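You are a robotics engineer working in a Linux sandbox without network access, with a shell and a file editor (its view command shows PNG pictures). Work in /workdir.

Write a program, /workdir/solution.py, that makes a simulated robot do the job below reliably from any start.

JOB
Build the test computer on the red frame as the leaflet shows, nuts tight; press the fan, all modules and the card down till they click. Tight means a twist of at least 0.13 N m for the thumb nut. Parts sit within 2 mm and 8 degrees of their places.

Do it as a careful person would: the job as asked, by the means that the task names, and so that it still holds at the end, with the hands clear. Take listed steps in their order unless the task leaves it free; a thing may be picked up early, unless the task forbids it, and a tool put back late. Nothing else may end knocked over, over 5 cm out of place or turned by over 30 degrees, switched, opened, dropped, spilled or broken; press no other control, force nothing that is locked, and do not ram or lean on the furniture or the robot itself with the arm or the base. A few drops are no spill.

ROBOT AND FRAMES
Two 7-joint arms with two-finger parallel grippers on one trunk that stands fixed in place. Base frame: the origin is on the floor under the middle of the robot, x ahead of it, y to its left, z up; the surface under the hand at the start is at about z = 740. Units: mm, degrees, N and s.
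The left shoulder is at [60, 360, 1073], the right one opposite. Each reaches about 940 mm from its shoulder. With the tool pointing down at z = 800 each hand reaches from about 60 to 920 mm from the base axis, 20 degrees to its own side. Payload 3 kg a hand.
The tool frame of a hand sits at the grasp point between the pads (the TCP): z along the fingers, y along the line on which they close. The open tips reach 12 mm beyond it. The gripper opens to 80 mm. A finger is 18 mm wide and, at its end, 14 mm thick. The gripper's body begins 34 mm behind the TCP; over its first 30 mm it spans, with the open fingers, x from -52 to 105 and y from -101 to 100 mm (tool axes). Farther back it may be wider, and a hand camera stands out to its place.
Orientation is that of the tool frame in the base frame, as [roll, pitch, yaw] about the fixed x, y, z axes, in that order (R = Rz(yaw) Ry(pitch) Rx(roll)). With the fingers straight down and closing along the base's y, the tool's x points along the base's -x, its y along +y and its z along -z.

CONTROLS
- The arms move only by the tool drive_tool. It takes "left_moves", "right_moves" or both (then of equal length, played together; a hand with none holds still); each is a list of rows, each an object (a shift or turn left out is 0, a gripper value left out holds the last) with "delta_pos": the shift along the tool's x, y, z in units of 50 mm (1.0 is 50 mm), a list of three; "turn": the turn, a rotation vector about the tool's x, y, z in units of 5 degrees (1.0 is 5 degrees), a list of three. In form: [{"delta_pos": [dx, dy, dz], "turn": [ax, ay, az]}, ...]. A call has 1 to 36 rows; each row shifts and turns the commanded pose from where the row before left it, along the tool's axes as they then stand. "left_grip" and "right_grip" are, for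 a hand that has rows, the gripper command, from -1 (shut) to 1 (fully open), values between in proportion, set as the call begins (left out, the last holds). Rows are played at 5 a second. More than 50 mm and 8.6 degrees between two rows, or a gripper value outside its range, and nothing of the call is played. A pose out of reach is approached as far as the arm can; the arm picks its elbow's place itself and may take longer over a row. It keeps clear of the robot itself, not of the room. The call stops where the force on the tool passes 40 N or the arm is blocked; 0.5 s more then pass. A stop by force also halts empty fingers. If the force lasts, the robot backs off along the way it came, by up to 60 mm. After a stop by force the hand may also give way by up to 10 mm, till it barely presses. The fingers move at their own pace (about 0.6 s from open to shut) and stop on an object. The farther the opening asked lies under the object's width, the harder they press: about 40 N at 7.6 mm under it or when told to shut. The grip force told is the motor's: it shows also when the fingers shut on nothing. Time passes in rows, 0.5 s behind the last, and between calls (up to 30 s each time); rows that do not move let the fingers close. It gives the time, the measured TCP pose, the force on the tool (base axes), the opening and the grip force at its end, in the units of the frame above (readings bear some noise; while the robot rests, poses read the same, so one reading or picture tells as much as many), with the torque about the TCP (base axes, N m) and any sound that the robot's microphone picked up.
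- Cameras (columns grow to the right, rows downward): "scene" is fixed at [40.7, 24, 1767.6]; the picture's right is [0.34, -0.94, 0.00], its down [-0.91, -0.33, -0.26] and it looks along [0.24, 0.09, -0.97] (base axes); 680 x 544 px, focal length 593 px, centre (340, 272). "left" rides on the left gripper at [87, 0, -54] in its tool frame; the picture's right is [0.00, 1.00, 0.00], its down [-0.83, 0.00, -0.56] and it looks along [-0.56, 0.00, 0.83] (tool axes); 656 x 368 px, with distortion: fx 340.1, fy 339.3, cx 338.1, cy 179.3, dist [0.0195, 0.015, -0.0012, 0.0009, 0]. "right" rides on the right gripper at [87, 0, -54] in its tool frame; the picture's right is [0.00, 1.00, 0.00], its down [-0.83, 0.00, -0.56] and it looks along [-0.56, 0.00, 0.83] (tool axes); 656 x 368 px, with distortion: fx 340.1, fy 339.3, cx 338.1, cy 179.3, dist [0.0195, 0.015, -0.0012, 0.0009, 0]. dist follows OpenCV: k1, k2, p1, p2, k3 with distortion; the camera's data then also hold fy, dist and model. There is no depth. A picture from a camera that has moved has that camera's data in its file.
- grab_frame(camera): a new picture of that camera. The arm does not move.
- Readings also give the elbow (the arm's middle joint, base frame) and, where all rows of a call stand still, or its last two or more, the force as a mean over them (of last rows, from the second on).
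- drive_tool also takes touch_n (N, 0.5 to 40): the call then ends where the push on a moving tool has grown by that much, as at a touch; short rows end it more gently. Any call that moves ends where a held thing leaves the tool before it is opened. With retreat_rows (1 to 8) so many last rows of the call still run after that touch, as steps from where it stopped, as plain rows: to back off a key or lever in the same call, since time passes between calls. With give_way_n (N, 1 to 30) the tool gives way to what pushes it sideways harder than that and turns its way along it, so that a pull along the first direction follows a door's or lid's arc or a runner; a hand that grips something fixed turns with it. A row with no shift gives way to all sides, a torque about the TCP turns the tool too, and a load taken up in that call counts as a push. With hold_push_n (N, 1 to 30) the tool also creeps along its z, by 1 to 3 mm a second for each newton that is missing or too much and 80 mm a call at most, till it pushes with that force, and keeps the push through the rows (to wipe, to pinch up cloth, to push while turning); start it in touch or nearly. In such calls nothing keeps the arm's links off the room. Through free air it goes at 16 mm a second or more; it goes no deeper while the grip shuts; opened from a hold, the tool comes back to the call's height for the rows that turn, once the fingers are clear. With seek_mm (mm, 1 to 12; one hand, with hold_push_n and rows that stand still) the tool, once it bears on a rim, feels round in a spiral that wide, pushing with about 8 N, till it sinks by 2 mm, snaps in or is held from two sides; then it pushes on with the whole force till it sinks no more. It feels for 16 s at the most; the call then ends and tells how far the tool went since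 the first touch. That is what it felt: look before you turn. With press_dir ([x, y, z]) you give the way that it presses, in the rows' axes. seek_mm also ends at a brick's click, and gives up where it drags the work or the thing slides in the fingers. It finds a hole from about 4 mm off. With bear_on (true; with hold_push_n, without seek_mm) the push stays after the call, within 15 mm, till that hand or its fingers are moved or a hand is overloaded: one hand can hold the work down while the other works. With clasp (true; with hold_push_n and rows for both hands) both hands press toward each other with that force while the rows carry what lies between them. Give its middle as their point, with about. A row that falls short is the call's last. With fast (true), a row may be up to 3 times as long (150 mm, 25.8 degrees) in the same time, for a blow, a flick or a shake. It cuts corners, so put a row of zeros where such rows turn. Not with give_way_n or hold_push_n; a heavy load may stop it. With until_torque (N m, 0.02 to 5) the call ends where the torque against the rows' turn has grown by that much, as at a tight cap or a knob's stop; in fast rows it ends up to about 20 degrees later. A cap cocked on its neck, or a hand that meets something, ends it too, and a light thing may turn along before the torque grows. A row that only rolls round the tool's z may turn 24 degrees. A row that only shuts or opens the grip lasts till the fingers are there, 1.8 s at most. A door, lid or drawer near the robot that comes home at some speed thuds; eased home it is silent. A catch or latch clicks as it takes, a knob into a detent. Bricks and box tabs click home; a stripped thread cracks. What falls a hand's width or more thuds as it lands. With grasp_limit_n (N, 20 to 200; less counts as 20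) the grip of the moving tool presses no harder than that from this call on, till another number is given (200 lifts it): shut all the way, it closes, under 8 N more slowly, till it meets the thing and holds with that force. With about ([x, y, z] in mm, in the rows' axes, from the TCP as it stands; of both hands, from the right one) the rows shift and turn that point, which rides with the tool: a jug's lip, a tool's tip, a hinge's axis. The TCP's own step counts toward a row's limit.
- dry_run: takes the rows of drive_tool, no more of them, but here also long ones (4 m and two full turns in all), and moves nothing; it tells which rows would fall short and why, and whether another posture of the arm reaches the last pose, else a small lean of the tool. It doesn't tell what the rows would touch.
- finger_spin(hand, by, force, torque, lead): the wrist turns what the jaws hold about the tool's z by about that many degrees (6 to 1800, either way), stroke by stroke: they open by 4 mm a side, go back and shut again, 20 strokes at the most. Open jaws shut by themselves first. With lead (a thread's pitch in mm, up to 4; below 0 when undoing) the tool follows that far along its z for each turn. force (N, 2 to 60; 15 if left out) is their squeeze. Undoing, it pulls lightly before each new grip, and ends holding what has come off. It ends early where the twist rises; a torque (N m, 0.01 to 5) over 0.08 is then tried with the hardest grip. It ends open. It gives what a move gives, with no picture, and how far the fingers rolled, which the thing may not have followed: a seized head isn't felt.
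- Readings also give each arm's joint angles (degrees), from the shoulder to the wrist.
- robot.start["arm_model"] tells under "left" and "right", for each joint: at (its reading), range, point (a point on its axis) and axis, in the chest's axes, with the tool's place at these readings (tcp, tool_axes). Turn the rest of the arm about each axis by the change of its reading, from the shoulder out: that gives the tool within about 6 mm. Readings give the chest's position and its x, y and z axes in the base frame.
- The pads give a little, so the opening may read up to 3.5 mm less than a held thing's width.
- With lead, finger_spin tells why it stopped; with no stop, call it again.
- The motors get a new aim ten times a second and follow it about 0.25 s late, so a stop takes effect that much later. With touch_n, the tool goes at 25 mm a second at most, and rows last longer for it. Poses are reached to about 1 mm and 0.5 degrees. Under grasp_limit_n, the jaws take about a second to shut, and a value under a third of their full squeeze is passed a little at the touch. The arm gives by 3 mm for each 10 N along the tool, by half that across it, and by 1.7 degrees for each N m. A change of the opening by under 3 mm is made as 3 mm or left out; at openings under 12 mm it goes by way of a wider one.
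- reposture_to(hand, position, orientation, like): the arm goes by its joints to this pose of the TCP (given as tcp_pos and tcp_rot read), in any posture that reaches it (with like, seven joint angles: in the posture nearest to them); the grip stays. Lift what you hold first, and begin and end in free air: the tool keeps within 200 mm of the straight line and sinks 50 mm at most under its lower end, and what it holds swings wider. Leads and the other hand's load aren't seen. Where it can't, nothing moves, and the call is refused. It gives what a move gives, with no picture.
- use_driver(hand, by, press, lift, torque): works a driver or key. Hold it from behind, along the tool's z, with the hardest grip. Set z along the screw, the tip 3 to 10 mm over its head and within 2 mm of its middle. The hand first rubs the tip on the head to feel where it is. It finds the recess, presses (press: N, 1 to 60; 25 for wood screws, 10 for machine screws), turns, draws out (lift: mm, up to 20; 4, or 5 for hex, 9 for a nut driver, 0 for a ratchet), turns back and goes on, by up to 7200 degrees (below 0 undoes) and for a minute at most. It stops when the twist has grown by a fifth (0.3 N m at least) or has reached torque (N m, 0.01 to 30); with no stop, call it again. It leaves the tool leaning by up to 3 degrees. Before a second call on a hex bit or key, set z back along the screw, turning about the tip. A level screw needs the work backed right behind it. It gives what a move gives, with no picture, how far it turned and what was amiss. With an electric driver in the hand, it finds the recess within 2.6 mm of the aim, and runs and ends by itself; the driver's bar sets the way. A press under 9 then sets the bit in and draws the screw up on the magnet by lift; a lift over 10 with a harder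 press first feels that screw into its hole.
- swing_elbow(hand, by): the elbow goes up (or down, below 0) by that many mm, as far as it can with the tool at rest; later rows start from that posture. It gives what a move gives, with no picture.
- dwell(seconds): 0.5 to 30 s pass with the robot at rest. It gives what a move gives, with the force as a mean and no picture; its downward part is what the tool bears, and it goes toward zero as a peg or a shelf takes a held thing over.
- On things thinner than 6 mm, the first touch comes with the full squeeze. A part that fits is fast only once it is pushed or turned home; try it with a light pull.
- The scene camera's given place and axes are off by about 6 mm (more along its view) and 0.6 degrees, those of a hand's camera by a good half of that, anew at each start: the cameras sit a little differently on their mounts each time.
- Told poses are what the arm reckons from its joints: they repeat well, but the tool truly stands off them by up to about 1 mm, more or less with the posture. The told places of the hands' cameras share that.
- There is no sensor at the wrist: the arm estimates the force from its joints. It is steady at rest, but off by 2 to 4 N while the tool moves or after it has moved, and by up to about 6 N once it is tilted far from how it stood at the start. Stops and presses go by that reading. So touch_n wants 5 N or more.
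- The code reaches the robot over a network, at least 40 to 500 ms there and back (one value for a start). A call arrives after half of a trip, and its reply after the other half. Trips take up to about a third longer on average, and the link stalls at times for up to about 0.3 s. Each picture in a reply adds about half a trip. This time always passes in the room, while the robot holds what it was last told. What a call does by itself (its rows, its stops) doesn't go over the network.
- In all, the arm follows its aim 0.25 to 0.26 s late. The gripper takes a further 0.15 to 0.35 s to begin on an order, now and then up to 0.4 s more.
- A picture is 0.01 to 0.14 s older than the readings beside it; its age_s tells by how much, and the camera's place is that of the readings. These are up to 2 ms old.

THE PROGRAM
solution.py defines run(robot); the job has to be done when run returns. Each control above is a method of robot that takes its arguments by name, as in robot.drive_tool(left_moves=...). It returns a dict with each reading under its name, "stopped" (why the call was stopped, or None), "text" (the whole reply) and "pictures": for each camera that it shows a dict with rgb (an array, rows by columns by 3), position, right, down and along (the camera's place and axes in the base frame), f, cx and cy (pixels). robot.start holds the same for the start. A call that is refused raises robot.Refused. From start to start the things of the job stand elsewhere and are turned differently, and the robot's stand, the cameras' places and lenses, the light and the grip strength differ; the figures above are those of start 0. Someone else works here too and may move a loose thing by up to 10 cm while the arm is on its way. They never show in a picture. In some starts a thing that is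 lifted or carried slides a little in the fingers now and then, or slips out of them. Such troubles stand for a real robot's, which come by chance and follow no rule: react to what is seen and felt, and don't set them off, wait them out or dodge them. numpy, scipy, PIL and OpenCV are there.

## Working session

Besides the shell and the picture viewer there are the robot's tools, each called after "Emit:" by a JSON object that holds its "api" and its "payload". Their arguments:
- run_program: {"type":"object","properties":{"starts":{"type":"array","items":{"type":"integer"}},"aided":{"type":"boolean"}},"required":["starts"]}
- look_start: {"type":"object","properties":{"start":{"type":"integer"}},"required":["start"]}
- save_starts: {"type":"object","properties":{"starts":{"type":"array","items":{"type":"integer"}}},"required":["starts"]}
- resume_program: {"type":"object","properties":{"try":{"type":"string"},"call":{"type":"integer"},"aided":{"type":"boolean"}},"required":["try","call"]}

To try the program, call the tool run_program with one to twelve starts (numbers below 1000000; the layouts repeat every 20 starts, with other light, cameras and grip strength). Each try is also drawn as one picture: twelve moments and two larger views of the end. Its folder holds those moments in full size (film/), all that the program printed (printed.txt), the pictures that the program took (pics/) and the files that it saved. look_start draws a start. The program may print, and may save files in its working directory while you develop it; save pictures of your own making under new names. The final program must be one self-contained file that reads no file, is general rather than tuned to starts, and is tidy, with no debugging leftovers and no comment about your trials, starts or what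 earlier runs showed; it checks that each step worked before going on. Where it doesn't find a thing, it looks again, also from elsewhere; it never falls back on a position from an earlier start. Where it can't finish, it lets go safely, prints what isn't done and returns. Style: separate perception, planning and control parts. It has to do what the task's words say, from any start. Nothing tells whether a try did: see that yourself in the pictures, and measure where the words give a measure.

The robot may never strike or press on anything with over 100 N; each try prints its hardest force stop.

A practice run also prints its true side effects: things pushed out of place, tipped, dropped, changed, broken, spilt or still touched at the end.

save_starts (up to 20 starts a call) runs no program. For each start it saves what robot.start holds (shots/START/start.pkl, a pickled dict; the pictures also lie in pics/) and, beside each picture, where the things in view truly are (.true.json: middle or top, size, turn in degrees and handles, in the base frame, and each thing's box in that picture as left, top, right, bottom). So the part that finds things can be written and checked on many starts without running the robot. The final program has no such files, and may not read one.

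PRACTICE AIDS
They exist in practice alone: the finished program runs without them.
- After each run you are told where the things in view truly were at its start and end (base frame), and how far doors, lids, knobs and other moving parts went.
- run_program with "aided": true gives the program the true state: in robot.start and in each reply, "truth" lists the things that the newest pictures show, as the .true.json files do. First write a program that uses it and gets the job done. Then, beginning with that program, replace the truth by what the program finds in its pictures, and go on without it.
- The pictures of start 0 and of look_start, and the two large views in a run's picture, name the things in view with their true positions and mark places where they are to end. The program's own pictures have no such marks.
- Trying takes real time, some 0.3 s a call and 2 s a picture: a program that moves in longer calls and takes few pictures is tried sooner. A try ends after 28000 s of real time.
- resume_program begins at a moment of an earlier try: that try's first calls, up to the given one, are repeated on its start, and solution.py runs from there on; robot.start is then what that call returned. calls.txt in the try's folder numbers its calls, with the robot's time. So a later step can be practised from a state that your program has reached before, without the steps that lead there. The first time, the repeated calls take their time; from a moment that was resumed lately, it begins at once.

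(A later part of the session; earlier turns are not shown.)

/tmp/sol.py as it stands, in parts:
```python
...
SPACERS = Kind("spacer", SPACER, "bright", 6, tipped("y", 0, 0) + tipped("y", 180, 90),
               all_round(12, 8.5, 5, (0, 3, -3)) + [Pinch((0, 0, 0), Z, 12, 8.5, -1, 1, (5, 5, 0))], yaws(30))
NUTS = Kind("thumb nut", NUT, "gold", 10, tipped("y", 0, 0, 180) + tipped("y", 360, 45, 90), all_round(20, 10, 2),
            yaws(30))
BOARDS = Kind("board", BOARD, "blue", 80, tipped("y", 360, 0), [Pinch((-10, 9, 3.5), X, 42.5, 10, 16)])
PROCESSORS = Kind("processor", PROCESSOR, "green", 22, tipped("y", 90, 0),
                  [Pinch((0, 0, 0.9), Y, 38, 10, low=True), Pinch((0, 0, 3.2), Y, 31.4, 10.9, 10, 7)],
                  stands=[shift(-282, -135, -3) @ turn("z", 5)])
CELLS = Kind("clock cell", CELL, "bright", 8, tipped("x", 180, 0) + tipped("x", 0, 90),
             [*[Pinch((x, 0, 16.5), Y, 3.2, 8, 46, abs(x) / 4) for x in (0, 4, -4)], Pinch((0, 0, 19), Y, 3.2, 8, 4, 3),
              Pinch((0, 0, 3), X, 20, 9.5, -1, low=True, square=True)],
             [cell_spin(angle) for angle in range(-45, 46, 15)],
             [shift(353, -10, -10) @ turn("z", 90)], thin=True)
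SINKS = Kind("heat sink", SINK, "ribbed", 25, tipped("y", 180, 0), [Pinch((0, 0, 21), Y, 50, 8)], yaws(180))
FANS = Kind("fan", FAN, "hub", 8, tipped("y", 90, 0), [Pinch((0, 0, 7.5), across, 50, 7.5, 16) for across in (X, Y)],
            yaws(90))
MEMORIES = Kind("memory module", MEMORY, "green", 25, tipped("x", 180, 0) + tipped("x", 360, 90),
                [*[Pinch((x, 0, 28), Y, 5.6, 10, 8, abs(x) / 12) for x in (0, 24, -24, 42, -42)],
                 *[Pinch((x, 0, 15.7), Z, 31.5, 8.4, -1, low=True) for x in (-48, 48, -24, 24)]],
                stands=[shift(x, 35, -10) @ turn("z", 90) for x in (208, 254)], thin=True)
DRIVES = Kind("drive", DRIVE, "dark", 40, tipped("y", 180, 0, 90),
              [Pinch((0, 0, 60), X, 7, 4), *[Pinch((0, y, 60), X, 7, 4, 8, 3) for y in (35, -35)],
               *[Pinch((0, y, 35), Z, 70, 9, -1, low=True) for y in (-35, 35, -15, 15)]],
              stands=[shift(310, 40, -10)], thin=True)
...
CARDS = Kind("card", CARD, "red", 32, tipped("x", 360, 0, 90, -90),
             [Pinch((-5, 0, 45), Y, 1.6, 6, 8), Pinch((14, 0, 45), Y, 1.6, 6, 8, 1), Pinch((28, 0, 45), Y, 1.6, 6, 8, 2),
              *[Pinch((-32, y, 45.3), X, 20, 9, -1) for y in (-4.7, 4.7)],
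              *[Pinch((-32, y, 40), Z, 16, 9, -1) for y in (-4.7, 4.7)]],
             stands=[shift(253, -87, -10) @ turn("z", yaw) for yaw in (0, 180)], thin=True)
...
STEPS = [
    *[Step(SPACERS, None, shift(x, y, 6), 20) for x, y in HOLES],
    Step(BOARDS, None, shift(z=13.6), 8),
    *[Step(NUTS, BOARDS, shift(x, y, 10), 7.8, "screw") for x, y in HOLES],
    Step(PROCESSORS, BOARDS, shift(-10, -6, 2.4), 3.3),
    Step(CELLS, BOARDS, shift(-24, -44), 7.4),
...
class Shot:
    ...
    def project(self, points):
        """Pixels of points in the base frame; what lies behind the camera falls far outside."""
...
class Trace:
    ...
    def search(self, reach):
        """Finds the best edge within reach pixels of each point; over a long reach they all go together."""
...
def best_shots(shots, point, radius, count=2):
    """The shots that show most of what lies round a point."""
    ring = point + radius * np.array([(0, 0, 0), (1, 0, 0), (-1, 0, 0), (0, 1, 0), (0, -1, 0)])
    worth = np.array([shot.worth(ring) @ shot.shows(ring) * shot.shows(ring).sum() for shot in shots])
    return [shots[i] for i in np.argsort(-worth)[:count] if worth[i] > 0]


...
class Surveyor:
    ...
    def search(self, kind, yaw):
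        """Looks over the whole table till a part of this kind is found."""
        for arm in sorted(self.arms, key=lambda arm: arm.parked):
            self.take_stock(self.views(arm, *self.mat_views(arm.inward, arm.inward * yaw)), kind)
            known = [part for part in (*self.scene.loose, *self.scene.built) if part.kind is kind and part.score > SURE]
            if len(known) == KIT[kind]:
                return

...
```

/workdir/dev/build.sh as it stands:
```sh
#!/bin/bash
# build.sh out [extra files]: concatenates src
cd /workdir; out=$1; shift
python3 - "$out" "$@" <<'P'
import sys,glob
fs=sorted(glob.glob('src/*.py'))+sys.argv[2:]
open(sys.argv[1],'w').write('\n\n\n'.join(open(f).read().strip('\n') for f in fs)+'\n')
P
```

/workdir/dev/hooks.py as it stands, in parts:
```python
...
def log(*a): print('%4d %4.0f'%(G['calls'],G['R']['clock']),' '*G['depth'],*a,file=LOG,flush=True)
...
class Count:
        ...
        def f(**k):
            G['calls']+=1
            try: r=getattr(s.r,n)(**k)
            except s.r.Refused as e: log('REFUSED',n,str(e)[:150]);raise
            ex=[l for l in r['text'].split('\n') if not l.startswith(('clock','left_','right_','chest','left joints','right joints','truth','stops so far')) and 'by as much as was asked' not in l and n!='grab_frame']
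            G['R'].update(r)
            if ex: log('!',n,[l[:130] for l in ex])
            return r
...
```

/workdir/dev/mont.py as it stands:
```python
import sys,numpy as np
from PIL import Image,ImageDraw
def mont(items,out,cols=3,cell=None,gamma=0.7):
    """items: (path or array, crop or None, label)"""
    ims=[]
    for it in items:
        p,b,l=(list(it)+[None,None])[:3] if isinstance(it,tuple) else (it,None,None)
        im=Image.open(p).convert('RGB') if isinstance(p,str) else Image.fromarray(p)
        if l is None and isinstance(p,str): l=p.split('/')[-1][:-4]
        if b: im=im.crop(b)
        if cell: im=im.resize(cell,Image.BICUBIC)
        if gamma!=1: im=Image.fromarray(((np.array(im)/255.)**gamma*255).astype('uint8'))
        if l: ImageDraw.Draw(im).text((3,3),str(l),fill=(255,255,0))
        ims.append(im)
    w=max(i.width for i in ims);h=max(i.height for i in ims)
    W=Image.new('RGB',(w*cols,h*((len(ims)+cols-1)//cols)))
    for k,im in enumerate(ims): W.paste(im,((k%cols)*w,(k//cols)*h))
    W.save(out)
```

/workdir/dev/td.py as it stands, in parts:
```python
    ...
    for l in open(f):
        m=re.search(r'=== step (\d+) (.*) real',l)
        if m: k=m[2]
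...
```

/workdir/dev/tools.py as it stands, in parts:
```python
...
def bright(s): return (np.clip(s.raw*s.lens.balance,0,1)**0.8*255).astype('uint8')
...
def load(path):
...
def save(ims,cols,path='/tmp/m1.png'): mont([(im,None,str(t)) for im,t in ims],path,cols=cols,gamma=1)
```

```bash
cd /workdir; for r in 141 145 148 154; do echo "## $r"; grep -E "DROPPED|RECOVERED|TROUBLE" runs/035_start$r/log.txt | sed -E 's/^ *([0-9]+) +[0-9]+ +/\1 /; s/TROUBLE (Trouble )?//' | awk '{k=$0; sub(/^[0-9]+ /,"",k); if(k!=p)print; p=k}' | grep -v "no longer in the hand\|given up$" | cut -c1-150; done
```

```text
## 141
53 Lost the spacer is not where it was seen
149 no spacer is in sight and within reach
174 DROPPED lift spacer from [ 449. -282.  787.] [([498, 56, 764], 0, -146.0), ([654, -100, 764], 0, -40.0), ([448, -282, 754], 0, 65.0), ([654, 56, 7
219 RECOVERED spacer 110
263 DROPPED swing nut from [673.  40. 883.] [([722, 34, 749], 90, -168.0), ([414, -390, 755], 0, 141.0), ([410, -348, 755], 0, 36.0), ([370, -7, 749],
293 RECOVERED thumb nut 45
307 DROPPED lift processor from [442. 259. 798.] [([441, 259, 757], 0, -85.0)]
345 RECOVERED processor 52
363 DROPPED swing cell from [ 546. -163.  902.] [([562, -185, 758], 56, -133.0)]
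387 Lost the clock cell is not where it was seen
406 no clock cell is in sight and within reach
432 DROPPED lift sink from [376. 175. 785.] [([373, 176, 761], 10, 46.0)]
466 RECOVERED heat sink 47
482 DROPPED lift fan from [ 472. -366.  810.] [([471, -366, 755], 0, -86.0)]
535 RECOVERED fan 69
548 DROPPED lift module from [ 611. -229.  808.] [([611, -230, 764], 0, 0.0), ([611, -276, 764], 0, 0.0)]
616 RECOVERED memory module 81
631 DROPPED swing module from [ 622. -180.  888.] [([619, -22, 788], 0, -90.0), ([605, -211, 761], 64, -6.0)]
643 Lost the memory module is not where it was seen
663 no memory module is in sight and within reach
701 DROPPED swing drive from [ 608. -294.  927.] [([607, -294, 783], 1, -90.0)]
720 Lost the fingers missed the drive
815 DROPPED lift card from [ 365. -194.  778.] []
908 RECOVERED card 104
922 DROPPED lift module from [ 423. -289.  887.] []
949 Lost the power module is not where it was seen
972 the left hand was stopped on its way
978 the right hand was stopped on its way
990 Lost the power module is not where it was seen
1027 RECOVERED power module 119
## 145
113 DROPPED swing spacer from [398. -13. 880.] [([604, 205, 764], 0, -47.0), ([448, 206, 764], 0, -47.0), ([604, 49, 764], 0, -1.0), ([407, 148, 754],
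## 148
106 DROPPED swing spacer from [345. -26. 880.] [([344, -25, 754], 0, -20.0), ([553, -50, 764], 0, 161.0), ([554, 106, 764], 0, -168.0), ([398, 106, 76
132 RECOVERED spacer 41
151 DROPPED swing board from [492. 167. 912.] [([491, 172, 776], 7, -144.0)]
185 RECOVERED board 53
197 DROPPED swing nut from [423.  50. 903.] [([343, -15, 757], 90, 35.0), ([273, 67, 749], 90, 94.0), ([289, -348, 755], 0, -16.0), ([465, -371, 749],
224 RECOVERED thumb nut 39
240 DROPPED swing processor from [399. 222. 887.] [([404, 219, 750], 0, -86.0)]
251 no processor is in sight and within reach
268 DROPPED lift cell from [ 466. -325.  787.] [([466, -325, 758], 6, 0.0)]
291 the right arm found no way
313 RECOVERED clock cell 56
330 DROPPED swing sink from [366. 192. 894.] [([364, 195, 766], 5, -86.0)]
356 RECOVERED heat sink 43
369 DROPPED lift fan from [ 371. -315.  833.] [([370, -315, 755], 0, -86.0)]
410 RECOVERED fan 54
426 DROPPED swing module from [518. -10. 902.] [([529, -2, 782], 90, -74.0), ([511, -226, 764], 0, 0.0)]
651 the left hand was stopped on its way
665 DROPPED swing module from [317. 182. 871.] [([528, 0, 782], 90, -74.0), ([317, 182, 751], 90, 180.0)]
681 Lost the fingers missed the memory module
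724 the memory module is not seen in the other hand
755 DROPPED swing drive from [ 496. -196.  910.] [([496, -196, 783], 1, -90.0)]
776 Lost the fingers missed the drive
876 DROPPED lift card from [ 307. -173.  844.] []
940 RECOVERED card 75
953 DROPPED swing module from [ 331. -223.  917.] []
1012 RECOVERED power module 72
## 154
93 DROPPED swing spacer from [379. -35. 880.] [([554, 49, 764], 0, -158.0), ([555, 206, 764], 0, 175.0), ([379, -35, 754], 0, -178.0), ([398, 206, 764
120 RECOVERED spacer 41
139 DROPPED swing board from [498. 242. 912.] [([498, 246, 783], 9, -39.0)]
174 RECOVERED board 54
187 DROPPED swing nut from [408. 217. 903.] [([273, 37, 749], 90, 92.0), ([271, 179, 749], 90, 94.0), ([272, -262, 747], 0, 81.0), ([473, 279, 755], 1
221 RECOVERED thumb nut 47
240 DROPPED swing processor from [387. 340. 887.] [([405, 336, 750], 0, -84.0)]
268 RECOVERED processor 47
282 DROPPED lift cell from [ 465. -225.  787.] [([466, -225, 758], 6, 0.0)]
314 RECOVERED clock cell 46
332 DROPPED swing sink from [362. 291. 893.] [([363, 291, 763], 0, -91.0)]
370 RECOVERED heat sink 56
383 DROPPED lift fan from [ 371. -216.  832.] [([371, -216, 755], 0, -86.0)]
427 RECOVERED fan 57
440 DROPPED swing module from [518.  89. 902.] [([576, 110, 758], 118, -90.0), ([511, -126, 764], 0, 0.0)]
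516 RECOVERED memory module 89
532 no memory module is in sight and within reach
557 DROPPED swing drive from [ 514. -173.  909.] [([514, -131, 768], 87, -90.0)]
571 Lost the fingers missed the drive
615 Lost the drive is not where it was seen
635 Lost the fingers missed the drive
667 DROPPED swing card from [ 545. -251.  877.] []
732 RECOVERED card 76
743 DROPPED lift module from [ 322. -139.  858.] []
778 RECOVERED power module 46
```

```bash
cd /workdir && seg(){ awk -v a=$2 -v b=$3 '$1>=a && $1<=b' runs/035_start$1/log.txt | sed -E 's/^ *([0-9]+) +[0-9]+ +/\1 /' | grep -v "^[0-9]* \(gap\|base\|truth spacer\)" | cut -c1-${4:-170}; }; declare -f seg > dev/seg.sh; sed -i 's#runs/035_start\$1#$(ls -d runs/*_start$1 | tail -1)#' dev/seg.sh; seg 145 113 202 | head -60
```

```text
113 DROPPED swing spacer from [398. -13. 880.] [([604, 205, 764], 0, -47.0), ([448, 206, 764], 0, -47.0), ([604, 49, 764], 0, -1.0), ([407, 148, 754], 90, -3.0)]
113 TROUBLE Lost the spacer is no longer in the hand
118 stock - [] + spacer(407,147 t89 s69) n 18
118 take spacer [407.5 147.7 753.4] t89 left cost 21.6 lean 0 open 25 rest 
121 reloc spacer 0.74 [-0.1 -0.2  0.   0.   0.  -0.7] t89 TRUE[-0.4  0.5  0.6] t90 y-3.0
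123 reloc spacer 0.21 [ 0.   0.1 -0.   0.   0.  -0. ] t89 TRUE[-0.4  0.4  0.6] t90 y-3.0
126 closed gap 11.7 [0.4 0.  0.5] F [0.5 0.6 1.5]
131 held 0.70 [-0.2  0.1 -0.2 -0.  -0.   0. ] [0.2 0.1 8.9] 
134 take spacer [371.3 173.3 753.4] t89 left cost 19.5 lean 0 open 25 rest 
138 reloc spacer 0.79 [-0.4 -1.1  0.  -0.   0.   0.4] t89 TRUE[0.1 0.7 0.6] t90 y-149.0
140 reloc spacer 0.76 [ 0.   0.1 -0.  -0.   0.   0.2] t89 TRUE[0.1 0.7 0.6] t90 y-149.0
143 closed gap 10.1 [-0.3  0.1  0.7] F [1.2 1.2 1.2]
146 held 0.76 [ 0.4  0.  -0.1 -0.   0.1  0. ] [0.2 0.  9.1] 
147 ! drive_tool ['stopped in row 8 (left hand): the force on the tool passed its limit at 40 N (the readings are from after the stop); the commanded']
149 take spacer [370.3 173.  753.4] t89 left cost 19.5 lean 0 open 25 rest 
151 reloc spacer 0.80 [ 0.1  0.1 -0.  -0.   0.   0.5] t89 TRUE[-0.4 -0.1  0.6] t90 y-150.0
153 reloc spacer 0.72 [-0.  -0.   0.   0.  -0.  -0.2] t89 TRUE[-0.4 -0.1  0.6] t90 y-150.0
155 closed gap 10.3 [-0.2  0.1 -0.1] F [ 0.2 -1.1 -0.2]
158 held 0.73 [-0.1  0.1 -0.3 -0.   0.1  0. ] [-0.3  0.1  8.2] 
161 take spacer [371.3 173.3 753.4] t89 left cost 19.5 lean 0 open 25 rest 
163 reloc spacer 0.79 [ 0.  -0.2  0.   0.  -0.  -0.1] t89 TRUE[-0.4  0.9  0.6] t90 y-151.0
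165 reloc spacer 0.63 [ 0.1  0.  -0.   0.  -0.  -0.3] t89 TRUE[-0.5  0.9  0.6] t90 y-151.0
168 closed gap 10.1 [0.2 0.2 0.1] F [0.1 0.7 1.1]
171 held 0.75 [ 0.1  0.  -0.2 -0.   0.1  0. ] [0.1 0.  8.5] 
172 ! drive_tool ['stopped in row 8 (left hand): the force on the tool passed its limit at 40 N (the readings are from after the stop); the commanded']
174 take spacer [370.6 173.  753.4] t89 left cost 19.5 lean 0 open 25 rest 
176 reloc spacer 0.82 [-0.   0.2 -0.  -0.   0.   0.3] t89 TRUE[-0.6 -0.2  0.6] t90 y-150.0
178 reloc spacer 0.78 [-0.1 -0.   0.   0.  -0.  -0. ] t89 TRUE[-0.5 -0.2  0.6] t90 y-150.0
184 closed gap 10.1 [ 0.2 -0.7  0. ] F [1.8 1.2 1.2]
187 held 0.77 [ 0.   0.1 -0.2  0.   0.2  0. ] [0.7 0.1 8.4] 
190 take spacer [370.6 173.2 753.4] t89 left cost 19.5 lean 0 open 25 rest 
192 reloc spacer 0.79 [-0.2 -0.1  0.   0.  -0.  -0.5] t89 TRUE[-0.4 -0.1  0.6] t90 y-150.0
194 reloc spacer 0.74 [-0.  -0.   0.  -0.   0.   0.2] t89 TRUE[-0.4 -0.1  0.6] t90 y-150.0
196 closed gap 10.3 [ 0.4 -0.1  0.4] F [0.8 0.8 1.3]
199 held 0.73 [-0.2  0.  -0.4 -0.   0.   0. ] [0.  0.  8.5] 
202 NOT RECOVERED spacer given up
```

```bash
cd /workdir && . dev/seg.sh; seg 141 45 60 | head -12; echo; seg 141 140 172 | head -20; echo; seg 148 240 256 | head
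```

```text
46 sits True 0.84 [-0.2  0.1  0.5] t0.3 TRUE[-0.4 -0.2 -0. ] t0 y-116.0
46 === step 1 spacer real 149
46 take spacer [ 449.2 -280.8  754.4] t0 right cost 1.7 lean 0 open 25  
51 reloc spacer 0.77 [ 0.7 -1.2  0.   0.   0.   0. ] t0 TRUE[-0.9  0.  -0.4] t0 y64.0
53 reloc spacer 0.00 [ 0.  0. -0.  0.  0.  0.] t0 TRUE[-0.9  0.  -0.4] t0 y64.0
53 TROUBLE Lost the spacer is not where it was seen
59 stock - [] + spacer(449,-281 t0 s47) n 18
59 take spacer [373.1  93.6 746.4] t0 right cost 1.6 lean 0 open 25  

142 stock - ['spacer'] + spacer(449,-281 t0 s35) n 18
149 stock - ['spacer'] + spacer(399,199 t89 s50) n 18
149 TROUBLE Trouble no spacer is in sight and within reach
155 stock - ['spacer'] + spacer(448,-282 t0 s32) n 18
162 stock - ['spacer'] + spacer(449,-280 t0 s35) n 18
162 take spacer [ 449.6 -280.9  754.4] t0 left cost 3.2 lean 0 open 25  
166 reloc spacer 0.80 [-0.1 -1.2  0.   0.   0.   0. ] t0 TRUE[-0.5  0.1 -0.4] t0 y64.0
168 reloc spacer 0.68 [-0.  -0.1  0.   0.   0.   0. ] t0 TRUE[-0.4  0.1 -0.4] t0 y64.0
170 closed gap 10.4 [-0.2 -0.3 -0.5] F [-0.3 -1.1 -1.9]

240 DROPPED swing processor from [399. 222. 887.] [([404, 219, 750], 0, -86.0)]
240 TROUBLE Lost the processor is no longer in the hand
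245 stock - [] + processor(403,219 t3 s69) n 18
245 truth processor [([404, 219, 750], 0, -86.0)]
251 stock - [] +  n 18
251 truth processor [([404, 219, 750], 0, -86.0)]
251 TROUBLE Trouble no processor is in sight and within reach
```

```bash
cd /workdir && . dev/seg.sh; seg 141 701 760 | head -24; echo; seg 154 557 625 | head -30; echo;  seg 148 426 480 | head -24
```

```text
701 DROPPED swing drive from [ 608. -294.  927.] [([607, -294, 783], 1, -90.0)]
701 TROUBLE Lost the drive is no longer in the hand
706 stock - [] + drive(618,-332 t1 s41) n 17
706 truth drive [([607, -294, 783], 0, -90.0)]
710 stock - ['drive'] + drive(616,-330 t1 s58) n 17
710 truth drive [([607, -294, 783], 0, -90.0)]
710 take drive [ 616.9 -330.1  784.7] t1 right cost 0.0 lean 1 open 20  
713 reloc drive 0.28 [-0.7 -2.2 -0.7 -1.1  0.5  0.2] t0 TRUE[-9.5 37.6 -1. ] t0 y-90.0
715 reloc drive 0.32 [ 0.2  0.   0.  -0.5 -0.  -0.2] t0 TRUE[-9.7 37.3 -1. ] t0 y-90.0
720 closed gap 0.0 [ 0.2 -0.6 25.3] F [0.5 1.7 0.9]
720 TROUBLE Lost the fingers missed the drive
726 stock - [] +  n 17
726 truth drive [([607, -294, 783], 0, -90.0)]
726 take drive [ 616.7 -331.3  784. ] t0 right cost 3.0 lean 0 open 20  
729 reloc drive 0.39 [-0.4 -0.1  0.3  0.2 -0.3  0.4] t0 TRUE[-9.2 37.4 -1.3] t0 y-90.0
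731 reloc drive 0.22 [ 0.6 -0.1  0.4 -0.3  0.6 -0. ] t0 TRUE[-10.1  37.3  -1.7] t0 y-90.0
735 closed gap 0.0 [ 0.1  0.2 24.9] F [-1.1  2.4 -1.1]
735 TROUBLE Lost the fingers missed the drive
741 stock - [] +  n 17
741 truth drive [([607, -294, 783], 0, -90.0)]
741 take drive [ 617.1 -331.3  784.7] t0 right cost 3.0 lean 0 open 20  
744 reloc drive 0.25 [-0.6  0.4 -0.4 -0.  -0.2 -0.6] t0 TRUE[-9.4 36.9 -1.3] t0 y-90.0
746 reloc drive 0.28 [-0.1  0.  -0.4  0.  -0.1  0. ] t0 TRUE[-9.2 36.9 -0.9] t0 y-90.0
751 closed gap 0.0 [ 0.6 -0.  24.5] F [ 0.4  1.6 -0.2]

557 DROPPED swing drive from [ 514. -173.  909.] [([514, -131, 768], 87, -90.0)]
557 TROUBLE Lost the drive is no longer in the hand
562 stock - [] + drive(516,-181 t1 s74) n 18
562 truth drive [([514, -131, 767], 90, -84.0)]
562 take drive [ 516.3 -181.1  783.2] t1 right cost 0.0 lean 1 open 20  
565 reloc drive 0.31 [-0.3 -2.2  0.3 -1.7  0.5 -0.4] t0 TRUE[ -2.3  51.3 -16.5] t90 y-84.0
567 reloc drive 0.24 [-0.1  0.4 -0.6  0.3 -0.2  0.2] t0 TRUE[ -2.1  51.  -15.9] t90 y-84.0
571 closed gap 0.0 [-0.5  0.1 24.5] F [0.3 1.7 0.7]
571 TROUBLE Lost the fingers missed the drive
577 stock - [] +  n 18
577 truth drive [([514, -131, 767], 90, -84.0)]
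577 take drive [ 516.1 -182.   782.9] t0 left cost 1.8 lean 0 open 20  
581 reloc drive 0.26 [-1.1 -0.1 -0.7 -0.8 -0.1  0.4] t0 TRUE[ -0.9  50.7 -15.2] t90 y-84.0
583 reloc drive 0.36 [ 0.5 -0.   1.4  0.4  0.4 -0.8] t0 TRUE[ -1.7  51.  -16.6] t90 y-84.0
588 closed gap 0.0 [-0.1 -0.4 25.3] F [ 0.5 -0.5 -0.7]
588 TROUBLE Lost the fingers missed the drive
594 stock - [] +  n 18
594 truth drive [([514, -131, 767], 90, -84.0)]
594 take drive [ 515.7 -182.   783.6] t0 right cost 3.0 lean 0 open 20  
597 reloc drive 0.19 [ 0.7  0.3 -0.1 -0.4 -0.2 -0.4] t0 TRUE[ -2.3  50.5 -16.5] t90 y-84.0
599 reloc drive 0.28 [-0.  -0.5 -0.2  0.9  0.5  0.7] t0 TRUE[ -2.5  51.5 -16.2] t90 y-84.0
604 closed gap 0.0 [ 1.4 -0.6 24.6] F [1.1 1.8 0.7]
604 TROUBLE Lost the fingers missed the drive
610 stock - [] +  n 18
610 truth drive [([514, -131, 767], 90, -84.0)]
610 take drive [ 516.5 -182.5  783.2] t0 right cost 3.0 lean 0 open 20  
613 reloc drive 0.33 [-0.2 -0.2 -0.6 -0.6 -0.5 -0.1] t0 TRUE[ -2.1  51.3 -15.6] t90 y-84.0
615 reloc drive 0.13 [ 0.1  0.2  0.1  0.   0.  -0.9] t0 TRUE[ -2.2  51.2 -15.8] t90 y-84.0
615 TROUBLE Lost the drive is not where it was seen
621 stock - [] + drive(517,-183 t1 s50) n 18

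426 DROPPED swing module from [518. -10. 902.] [([529, -2, 782], 90, -74.0), ([511, -226, 764], 0, 0.0)]
426 TROUBLE Lost the memory module is no longer in the hand
431 stock - [] + module(519,33 t92 s44) n 18
431 truth module [([529, -2, 782], 90, -74.0), ([511, -226, 764], 0, 0.0)]
431 take module [ 510.9 -226.   764.3] t0 right cost 1.9 lean 0 open 18  
434 reloc module 0.69 [ 0.2  0.2  0.1 -0.1 -0.3 -0.1] t0 TRUE[-0.  -0.2 -0.4] t0 y0.0
436 reloc module 0.63 [ 0.2 -0.1 -0.1  0.2  0.   0.1] t0 TRUE[-0.2 -0.1 -0.3] t0 y0.0
438 closed gap 4.6 [-0.2 -0.4  0.3] F [-0.3  0.5  0.6]
443 held 0.56 [-0.3 -0.  -0.1  0.  -0.  -0.1] [-0.1 -0.  39.8] ends True
445 held 0.53 [ 0.1  0.  -0.   0.1  0.3 -0. ] [-0.   0.  39.7] ends True
452 ! drive_tool ['stopped in row 5 (right hand): the force on the tool passed its limit at 43 N (the readings are from after the stop); the commande']
452 touch_down 1 left 9.9 (0.4 0.4|0.2 -0.3 -0.11)  -> left 9.8 (2.1 -0.0|0.1 -0.2 -0.11) F[ 0.6 -0.6  1.4] gap 4.6
455 held 0.46 [-0.2  0.  -0.1  0.1  0.8  0.1] [-0.2  0.  39.7] ends True
460 touch_down 1 left 10.0 (-0.8 0.3|-0.1 0.1 -0.18)  -> left 10.2 (-0.2 0.3|-0.1 0.1 -0.18) F[ 0.3 -0.6  0.5] gap 4.6
462 held 0.45 [ 0.2 -0.  -0.   0.   0.4 -0. ] [-0.   0.  39.6] ends True
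466 touch_down 1 left 10.1 (0.8 0.0|-0.2 0.1 -0.04)  -> left 10.1 (1.4 0.2|-0.2 0.1 -0.14) F[-0.3  0.4  1.3] gap 4.6
468 held 0.51 [ 0.2 -0.  -0.  -0.   0.3 -0. ] [ 0.2  0.  39.6] ends True
475 touch_down 1 left 10.0 (0.3 -1.3|-0.3 0.1 0.02)  -> left 10.0 (0.6 -1.5|-0.2 0.1 0.02) F[-0.7  0.   0.6] gap 4.8
478 held 0.42 [ 0.2  0.  -0.   0.   0.4  0. ] [ 0.4  0.  39.6] ends True
```

```bash
cd /workdir && . dev/seg.sh; grep -c "left the tool" runs/035*/log.txt; seg 148 665 745 150| grep -v truth | head -32; echo; seg 141 922 1000 150 | grep -v truth | head -30; echo; seg 154 440 452 | head -5;  seg 154 516 540 | head -8; seg 148 280 292 | cut -c1-200| head
```

```text
runs/035_start141/log.txt:1
runs/035_start145/log.txt:0
runs/035_start148/log.txt:0
runs/035_start154/log.txt:0
665 DROPPED swing module from [317. 182. 871.] [([528, 0, 782], 90, -74.0), ([317, 182, 751], 90, 180.0)]
665 TROUBLE Lost the memory module is no longer in the hand
669 stock - [] + module(287,182 t92 s52) n 18
669 take module [287.6 182.3 750.4] t92 left cost 16.6 lean 15 open 44  handover
672 reloc module 0.50 [ 0.2  0.1 -0.7 -0.2 -0.4  0. ] t92 TRUE[29.2 -0.4  1.3] t90 y180.0
674 reloc module 0.27 [ 0.  0.  0.  0.  0. -0.] t92 TRUE[29.2 -0.4  1.2] t90 y180.0
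681 closed gap 0.0 [ 5.8  1.1 24.1] F [-0.7 -1.8 -0.2]
681 TROUBLE Lost the fingers missed the memory module
687 stock - [] +  n 18
687 take module [287.8 182.4 749.8] t92 left cost 20.1 lean 15 open 44  handover
690 reloc module 0.54 [-0.   0.1  0.5 -0.  -0.5  0.1] t92 TRUE[29.2 -0.5  0.8] t90 y180.0
692 reloc module 0.49 [-0.2 -0.  -0.1  1.   0.3  0.1] t91 TRUE[29.4 -0.5  0.6] t90 y180.0
697 closed gap 0.0 [ 6.1  0.7 24. ] F [-1.4 -0.8 -0.2]
697 TROUBLE Lost the fingers missed the memory module
703 stock - [] +  n 18
703 take module [287.6 182.5 750.4] t91 left cost 14.8 lean 22 open 44  handover
706 reloc module 0.63 [-2.3 -0.5 -0.1  1.  -1.3  0.1] t90 TRUE[31.7  0.   0.4] t90 y180.0
708 reloc module 0.51 [-0.8  0.1  0.6  0.2  0.3 -0.1] t90 TRUE[32.5 -0.1 -0.3] t90 y180.0
713 closed gap 30.5 [-0.1  0.1 -3.3] F [-1.4 -1.7 -0.7]
719 SEEK 0.57 0.08 [ 0.1 -0.1  1.7  0.1 -1.9 -0.2]
719 held 0.57 [ 0.1  0.   1.8  0.1 -1.1 -0.3] [ 43.1 -15.7  31.2] 
724 TROUBLE Trouble the memory module is not seen in the other hand
725 held 0.55 [ 0.2  0.  -0.1  0.   0.5 -0. ] [ 43.2 -15.7  31.2] 
725 EXAMINE firm True
725 examined False True False
731 held 0.49 [ 0.6 -0.1 -0.1 -0.   0.8  0. ] [ 43.8 -15.7  31. ] 
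738 take module [284.5 181.8 750.7] t90 right cost 14.3 lean 13 open 44  handover
742 reloc module 0.52 [10.  -0.   1.2 -3.2  1.5 -0. ] t93 TRUE[23.6 -0.8 -0.1] t90 y179.0
742 NOT RECOVERED memory module given up
742 === step 15 drive real 2353
742 take drive [ 516.1 -281.7  783.6] t0 right cost 0.0 lean 0 open 20  

922 DROPPED lift module from [ 423. -289.  887.] []
922 TROUBLE Lost the power module is no longer in the hand
927 stock - [] + module(422,-285 t2 s38) n 17
931 stock - ['module'] + module(422,-286 t2 s39) n 17
937 stock - ['module'] + module(422,-286 t2 s39) n 17
945 stock - ['module'] + module(563,-205 t72 s42) n 17
945 take module [ 422.2 -286.5  767.9] t2 right cost 0.7 lean 2 open 23  
949 reloc module 0.11 [ 0.6 -0.3  0.9  1.   1.9  2.7] t0 
949 TROUBLE Lost the power module is not where it was seen
955 stock - [] +  n 16
961 stock - ['module'] + module(423,-285 t3 s45) module(615,20 t0 s39) n 17
968 stock - ['module', 'module'] + module(424,-289 t3 s65) module(604,-207 t43 s79) n 17
968 take module [ 424.5 -289.   768.8] t3 left cost 1.8 lean 3 open 23  
971 reloc module 0.19 [ 0.4  0.1 -0.3 -1.  -3.6  2.5] t0 
972 TROUBLE Trouble the left hand was stopped on its way
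972 take module [ 423.7 -288.6  768.5] t0 right cost 5.9 lean 0 open 23  
977 reloc module 0.21 [-0.2  1.5  0.4 -0.5  0.7 -0.1] t0 
978 TROUBLE Trouble the right hand was stopped on its way
978 take module [ 423.8 -286.9  768.8] t0 right cost 8.0 lean 0 open 23  
982 reloc module 0.20 [-0.2 -1.1 -0.1  0.5 -0.1 -0.1] t0 
983 TROUBLE Trouble the right hand was stopped on its way
983 take module [ 423.5 -288.2  768.8] t0 left cost 9.4 lean 0 open 23  
988 reloc module 0.24 [-0.1  0.7 -0.2 -0.5  0.4 -0.1] t0 
990 reloc module 0.14 [ 0.2 -1.  -0.1  0.5 -0.4 -1.3] t0 
990 TROUBLE Lost the power module is not where it was seen
997 stock - [] +  n 16

440 DROPPED swing module from [518.  89. 902.] [([576, 110, 758], 118, -90.0), ([511, -126, 764], 0, 0.0)]
440 TROUBLE Lost the memory module is no longer in the hand
445 stock - [] + module(578,146 t88 s39) n 18
445 truth module [([576, 110, 758], 118, -90.0), ([511, -126, 764], 0, 0.0)]
445 take module [ 511.1 -125.6  764.4] t0 right cost 2.3 lean 0 open 18  
516 sits True 0.63 [-0.6  0.  -0.5] t2.8 TRUE[-1.6 -0.1 -0.6] t5 y-90.0
516 RECOVERED memory module 89
516 === step 14 memory module real 1465
524 stock - [] +  n 18
532 stock - ['module'] + module(579,78 t94 s43) n 18
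532 TROUBLE Trouble no memory module is in sight and within reach
538 stock - ['module'] + module(577,65 t89 s35) n 18
280 REFUSED reposture_to it found no way there; nothing moved
283 REFUSED reposture_to it found no way there; nothing moved
284 REFUSED reposture_to it found no way there; nothing moved
286 REFUSED reposture_to it found no way there; nothing moved
288 REFUSED reposture_to it found no way there; nothing moved
291 REFUSED reposture_to it found no way there; nothing moved
291 TROUBLE Trouble the right arm found no way
291 take cell [ 464.6 -325.1  757.5] t0 left cost 7.6 lean 22 open 16  
```

```bash
cd /workdir && . dev/seg.sh; seg 154 452 516 170| grep -v "truth\|^[0-9]* held" | head -24; grep -B3 -A3 "left the tool" runs/035_start141/log.txt | cut -c1-170; sed -n 76,80p dev/hooks.py; sed -n 116,124p dev/hooks.py | cut -c1-260; cat dev/dm.py | head -12
```

```text
452 closed gap 4.6 [-0.2 -0.1 -0.4] F [-0.6  2.3  1.1]
462 touch_down 1 left 8.7 (-0.2 0.1|0.2 -0.3 -0.09)  -> left 4.8 (0.5 0.2|0.3 -0.1 -0.09) F[0.2 2.7 0.9] gap 4.6
470 bear 8 left 1.9 (0.3 0.3|-0.1 0.3 -0.19) F[ 0.1  0.7 24.3] gap 4.6
480 sits True 0.75 [0.2 0.5 0.1] t1.5 TRUE[ 0.2  0.1 -0.3] t2 y-90.0
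484 touch_down 1 [ 0.2  0.2  7.9  0.1  0.2 -0. ]  -> [ 0.7  0.7  0.6  0.5 -0.  -0. ] F[-0.3  0.  10.3] gap 0.0
492 bear 8 [ 0.4  0.5  0.6 -0.1 -0.2  0.1] F[ 1.3  3.5 34.2] gap 0.0
493 ! drive_tool ['stopped in row 2 (right hand): the force on the tool passed its limit at 46 N (the readings are from after the stop); the commande']
502 bear 9 [ 0.3  0.5  0.4  0.2 -0.1  0.1] F[ 1.8  3.3 33.4] gap 0.0
503 ! drive_tool ['stopped in row 2 (right hand): the force on the tool passed its limit at 48 N (the readings are from after the stop); the commande']
509 ! drive_tool ['heard: snap']
509 bear 6 [ 0.8  1.  -0.6  0.2 -0.3 -0.1] F[ 0.7 -0.1 30.7] gap 0.0
516 sits True 0.63 [-0.6  0.  -0.5] t2.8 TRUE[-1.6 -0.1 -0.6] t5 y-90.0
516 RECOVERED memory module 89
516 === step 14 memory module real 1465
 828 1494   reloc card 0.70 [-0.  -0.5 -1.4 -0.4 -2.5  0.3] t79 
 830 1496   reloc card 0.63 [ 0.   0.   0.  -0.1 -0.3  0. ] t79 
 832 1500   closed gap 18.6 [-0.4 -0.2 -0.2] F [-0.3  5.   0.8]
 834 1503   ! drive_tool ['stopped in row 3 (right hand): the held thing left the tool; the commanded pose is now the measured one']
 834 1503   TROUBLE Lost the card is no longer in the hand
 839 1510   stock - [] + card(364,-192 t91 s86) n 17
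 839 1510   truth card []
    p=base.pose;r=f(base,shots,scene);d=difference(base.pose,p);log('base',nm(base),'%.2f'%seen_in(shots[-1],base,scene.bodies),d[[0,1,2,5]],'total',difference(scene.frame.pose,scene.mat.pose)[[0,1,2,5]]);show('b_'+nm(base),shots[-1],[base],scene.bodies,zoom=(800,450));return r
@around_(GL,'sits')
def _(f,part,shot,scene):
    if DUMP: dump('seat%04d'%G['calls'],(part,shot,scene))
    r=f(part,shot,scene);p=Part(part.kind,part.pose);o=[b for b in scene.bodies if b is not part];s=fit(p,[shot],np.array([0.8,0.8,2.5,2,2,2]),o,(6,4,2));log('sits',r,'%.2f'%s,p.middle-part.middle,'t%.1f'%p.tilt,truth(part));show('s_'+nm(p),shot,[p],o);return r
@around_(Fitter,'screw')
def _(f,s,arm,step):
    if SCREW: return f(s,arm,step)
    return True
@around_(Fitter,'secure')
def _(f,s,step):
    p=s.placed;f(s,step)
    if step.fastening: sits(p,s.arm.look(),s.scene)
    if not SCREW and step.kind is NUTS: p.pose=raised(s.scene.seat(step),4.4)
import sys,glob,re;sys.path.insert(0,'/workdir/dev')
from mont import mont
from PIL import Image
import numpy as np
d=sys.argv[3] if len(sys.argv)>3 else sorted(glob.glob('/workdir/runs/*'))[-1]
if not d.startswith('/'): d=sorted(glob.glob('/workdir/runs/'+d+'*'))[-1]
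fs=[f for f in sorted(glob.glob(d+'/d[0-9]*.jpg')) if re.search(sys.argv[1],f.split('/')[-1])]
cols=int(sys.argv[2]) if len(sys.argv)>2 else 4
w=1900//cols;it=[]
for f in fs[:cols*cols+cols]:
    im=Image.open(f);s=min(w/im.width,w*0.66/im.height);it.append((np.array(im.resize((int(im.width*s),int(im.height*s)),Image.BICUBIC)),None,f.split('/')[-1][:-4]))
mont(it,'/tmp/m1.png',cols=cols,gamma=1)
```

```bash
cd /workdir && for f in runs/03[0245]_start*/log.txt; do awk -v f=$(echo $f|cut -c6-17) '/=== step/{if(s>=12&&l!="")print f,n,l; s=$5;n=$6;l=""} /sits/{l=$0; sub(/.*sits/,"",l)} END{if(s>=12&&l!="")print f,n,l}' $f; done | grep TRUE | cut -c1-110; python3 - <<'E'
import glob,json
print([f for f in glob.glob('/workdir/runs/035_start154/*') if not f.endswith(('.jpg','.pk'))])
E
```

```text
032_start127 fan  True 0.68 [-0.4 -0.1 -0.6] t0.3 TRUE[0.1 0.1 0.2] t0 y-87.0
032_start127 memory  False 0.00 [-0.   0.   0.3] t0.1 TRUE[ -0.5 -19.2   4.4] t10 y-87.0
032_start129 fan  True 0.78 [-0.2  0.9 -0.7] t0.1 TRUE[-1.2  0.4 -0.8] t0 y2.0
032_start129 memory  True 0.69 [-1.1 -0.3  0.9] t2.3 TRUE[-0.6 -0.2  0. ] t4 y-89.0
032_start129 memory  True 0.73 [-0.7 -0.  -0.7] t1.8 TRUE[-1.1  0.1  0.1] t3 y-89.0
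032_start129 drive  True 0.27 [ 0.4 -0.2  0. ] t0.7 TRUE[0.4 0.4 0.5] t0 y-89.0
034_start120 memory  True 0.85 [-0.2 -0.2 -0.3] t0.3 TRUE[-0.4 -0.7  0.4] t1 y-90.0
034_start120 memory  True 0.78 [-0.2 -0.3 -0.7] t1.4 TRUE[-1.2 -0.8  0.4] t2 y-90.0
034_start120 drive  True 0.68 [-0.1 -0.4  1. ] t0.4 TRUE[-0.6 -0.3  0.8] t0 y-90.0
035_start141 fan  True 0.74 [-0.8  0.2 -0.5] t0.2 TRUE[-0.6 -0.4 -1.2] t0 y-89.0
035_start141 memory  True 0.79 [-0.1  0.  -0.5] t0.5 TRUE[-0.  -0.4 -1.7] t0 y-90.0
035_start148 fan  True 0.79 [-0.4 -0.1 -0.8] t0.1 TRUE[-0.7 -1.  -0.7] t0 y-90.0
035_start154 fan  True 0.67 [-0.6 -0.6 -0.5] t0.1 TRUE[-1.  -0.8 -1. ] t0 y-89.0
035_start154 memory  True 0.63 [-0.6  0.  -0.5] t2.8 TRUE[-1.6 -0.1 -0.6] t5 y-90.0
['/workdir/runs/035_start154/log.txt', '/workdir/runs/035_start154/film', '/workdir/runs/035_start154/calls.txt', '/workdir/runs/035_start154/solution.py', '/workdir/runs/035_start154/start.pkl', '/workdir/runs/035_start154/printed.txt', '/workdir/runs/035_start154/pics', '/workdir/runs/035_start154/film.png']
```

```bash
cd /workdir && python3 dev/dm.py 'd0(053|949|971|977|990)_r|d0387_r|d0643_r' 4 035_start141
```

```text
(no output)
```

View /tmp/m1.png

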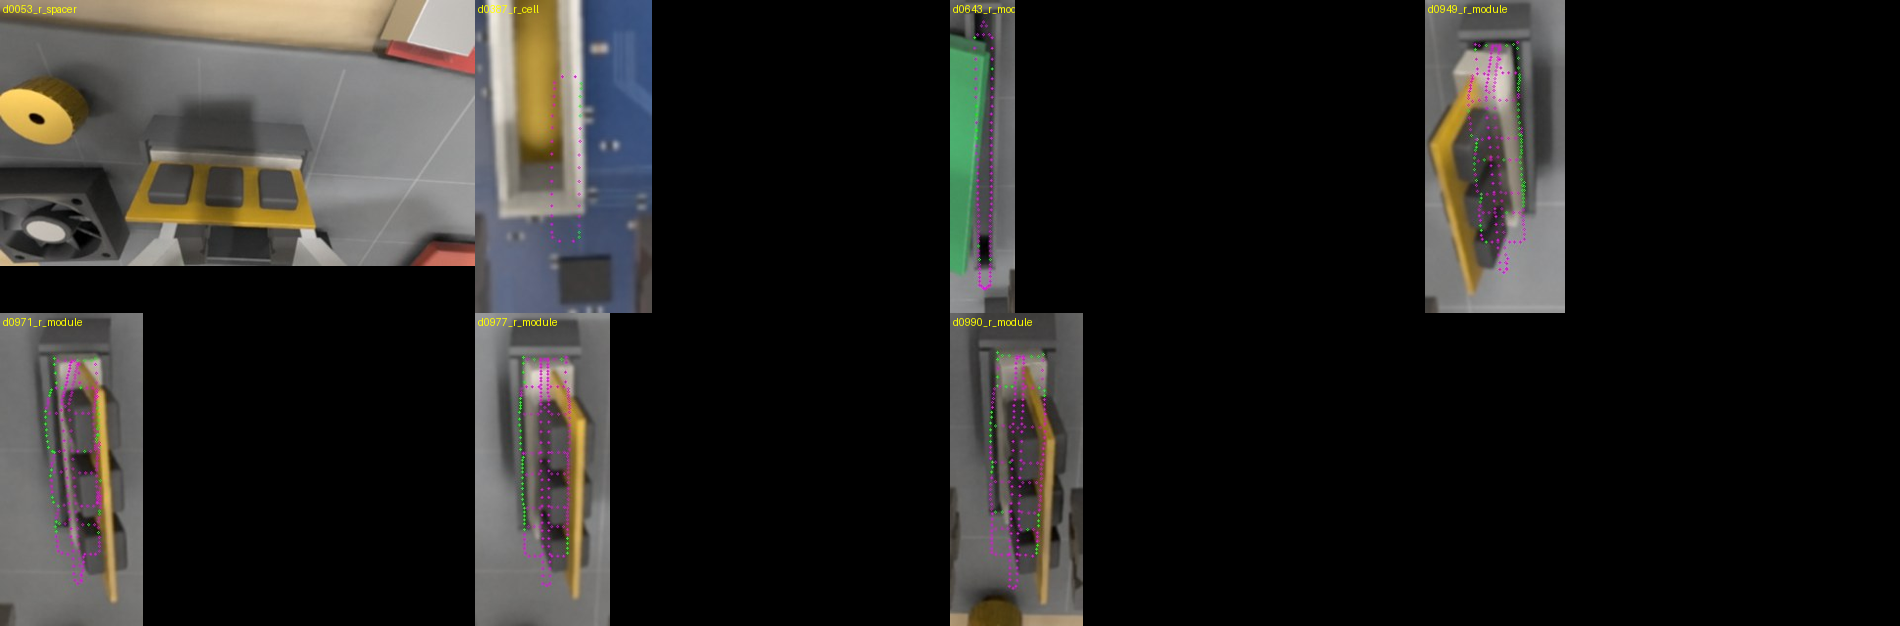

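```bash
cd /workdir && cat > dev/cases.py <<'E'
from tools import *
import re
KN={'spacer':SPACERS,'board':BOARDS,'nut':NUTS,'processor':PROCESSORS,'cell':CELLS,'sink':SINKS,'fan':FANS,'drive':DRIVES,'card':CARDS}
def cases(pat='0*'):
    out=[]
    for f in sorted(glob.glob(f'/workdir/runs/{pat}_start*/log.txt')):
        run=f.split('/')[-2];L=open(f).read().split('\n');step=0
        for i,l in enumerate(L):
            m=re.search(r'=== step (\d+)',l)
            if m: step=int(m[1])
            m=re.search(r'DROPPED (\w+) \w+ from \[(.*?)\] (.*)',l)
            if m:
                at=np.array(m[2].split(),float);T=eval(m[3]);kind=STEPS[step].kind
                j=next((j for j in range(i,len(L)) if ' stock ' in L[j]),None)
                if j is None: continue
                if ' truth ' in L[j+1]: T=eval(L[j+1][L[j+1].index('['):]) or T
                T=[t for t in T if not (kind is MEMORIES and t[1]==0 and len(T)>1 and np.hypot(*(at-t[0])[:2])>12)]
                t=min(T,key=lambda t:np.hypot(*(at-t[0])[:2]),default=None)
                out.append(dict(run=run,call=int(L[j].split()[0]),kind=kind,at=at,true=t,mode=m[1],step=step,name='%s/stock%04d'%(run,int(L[j].split()[0]))))
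    return out
def crop(shot,pt,r,size=240):
    c=shot.project(pt[None])[0];h=int(r*shot.focal[0]/np.linalg.norm(pt-shot.eye))
    M=np.array([[size/2/h,0,size/2-c[0]*size/2/h],[0,size/2/h,size/2-c[1]*size/2/h]]);return cv2.warpAffine(bright(shot),M,(size,size),flags=cv2.INTER_CUBIC),M
E
cat > /tmp/a.py <<'E'
from cases import *
C=[c for c in cases('035') if c['kind'].thin and c['kind'] is not CARDS and not (c['mode']=='lift' and c['kind'] is MEMORIES)]
C+=[dict(name=sorted(f for f in ['034_start127/'+os.path.basename(g)[:-3] for g in glob.glob('runs/034_start127/stock*.pk')])[-1],kind=CELLS,true=([456,89,774],90,0),at=None,run='034_start127')]
ims=[]
for c in C:
    shots,scene,held=load(c['name']);pt=np.array(c['true'][0],float) if c['true'] else np.r_[c['at'][:2],760]
    for s in best_shots(shots,pt,10,2): ims.append((crop(s,pt,c['kind'].shape.radius+22,230)[0],'%s %s'%(c['run'][-3:],c['true'][1:] if c['true'] else '')))
save(ims,8)
E
dev/py /tmp/a.py
```

```text
(no output)
```

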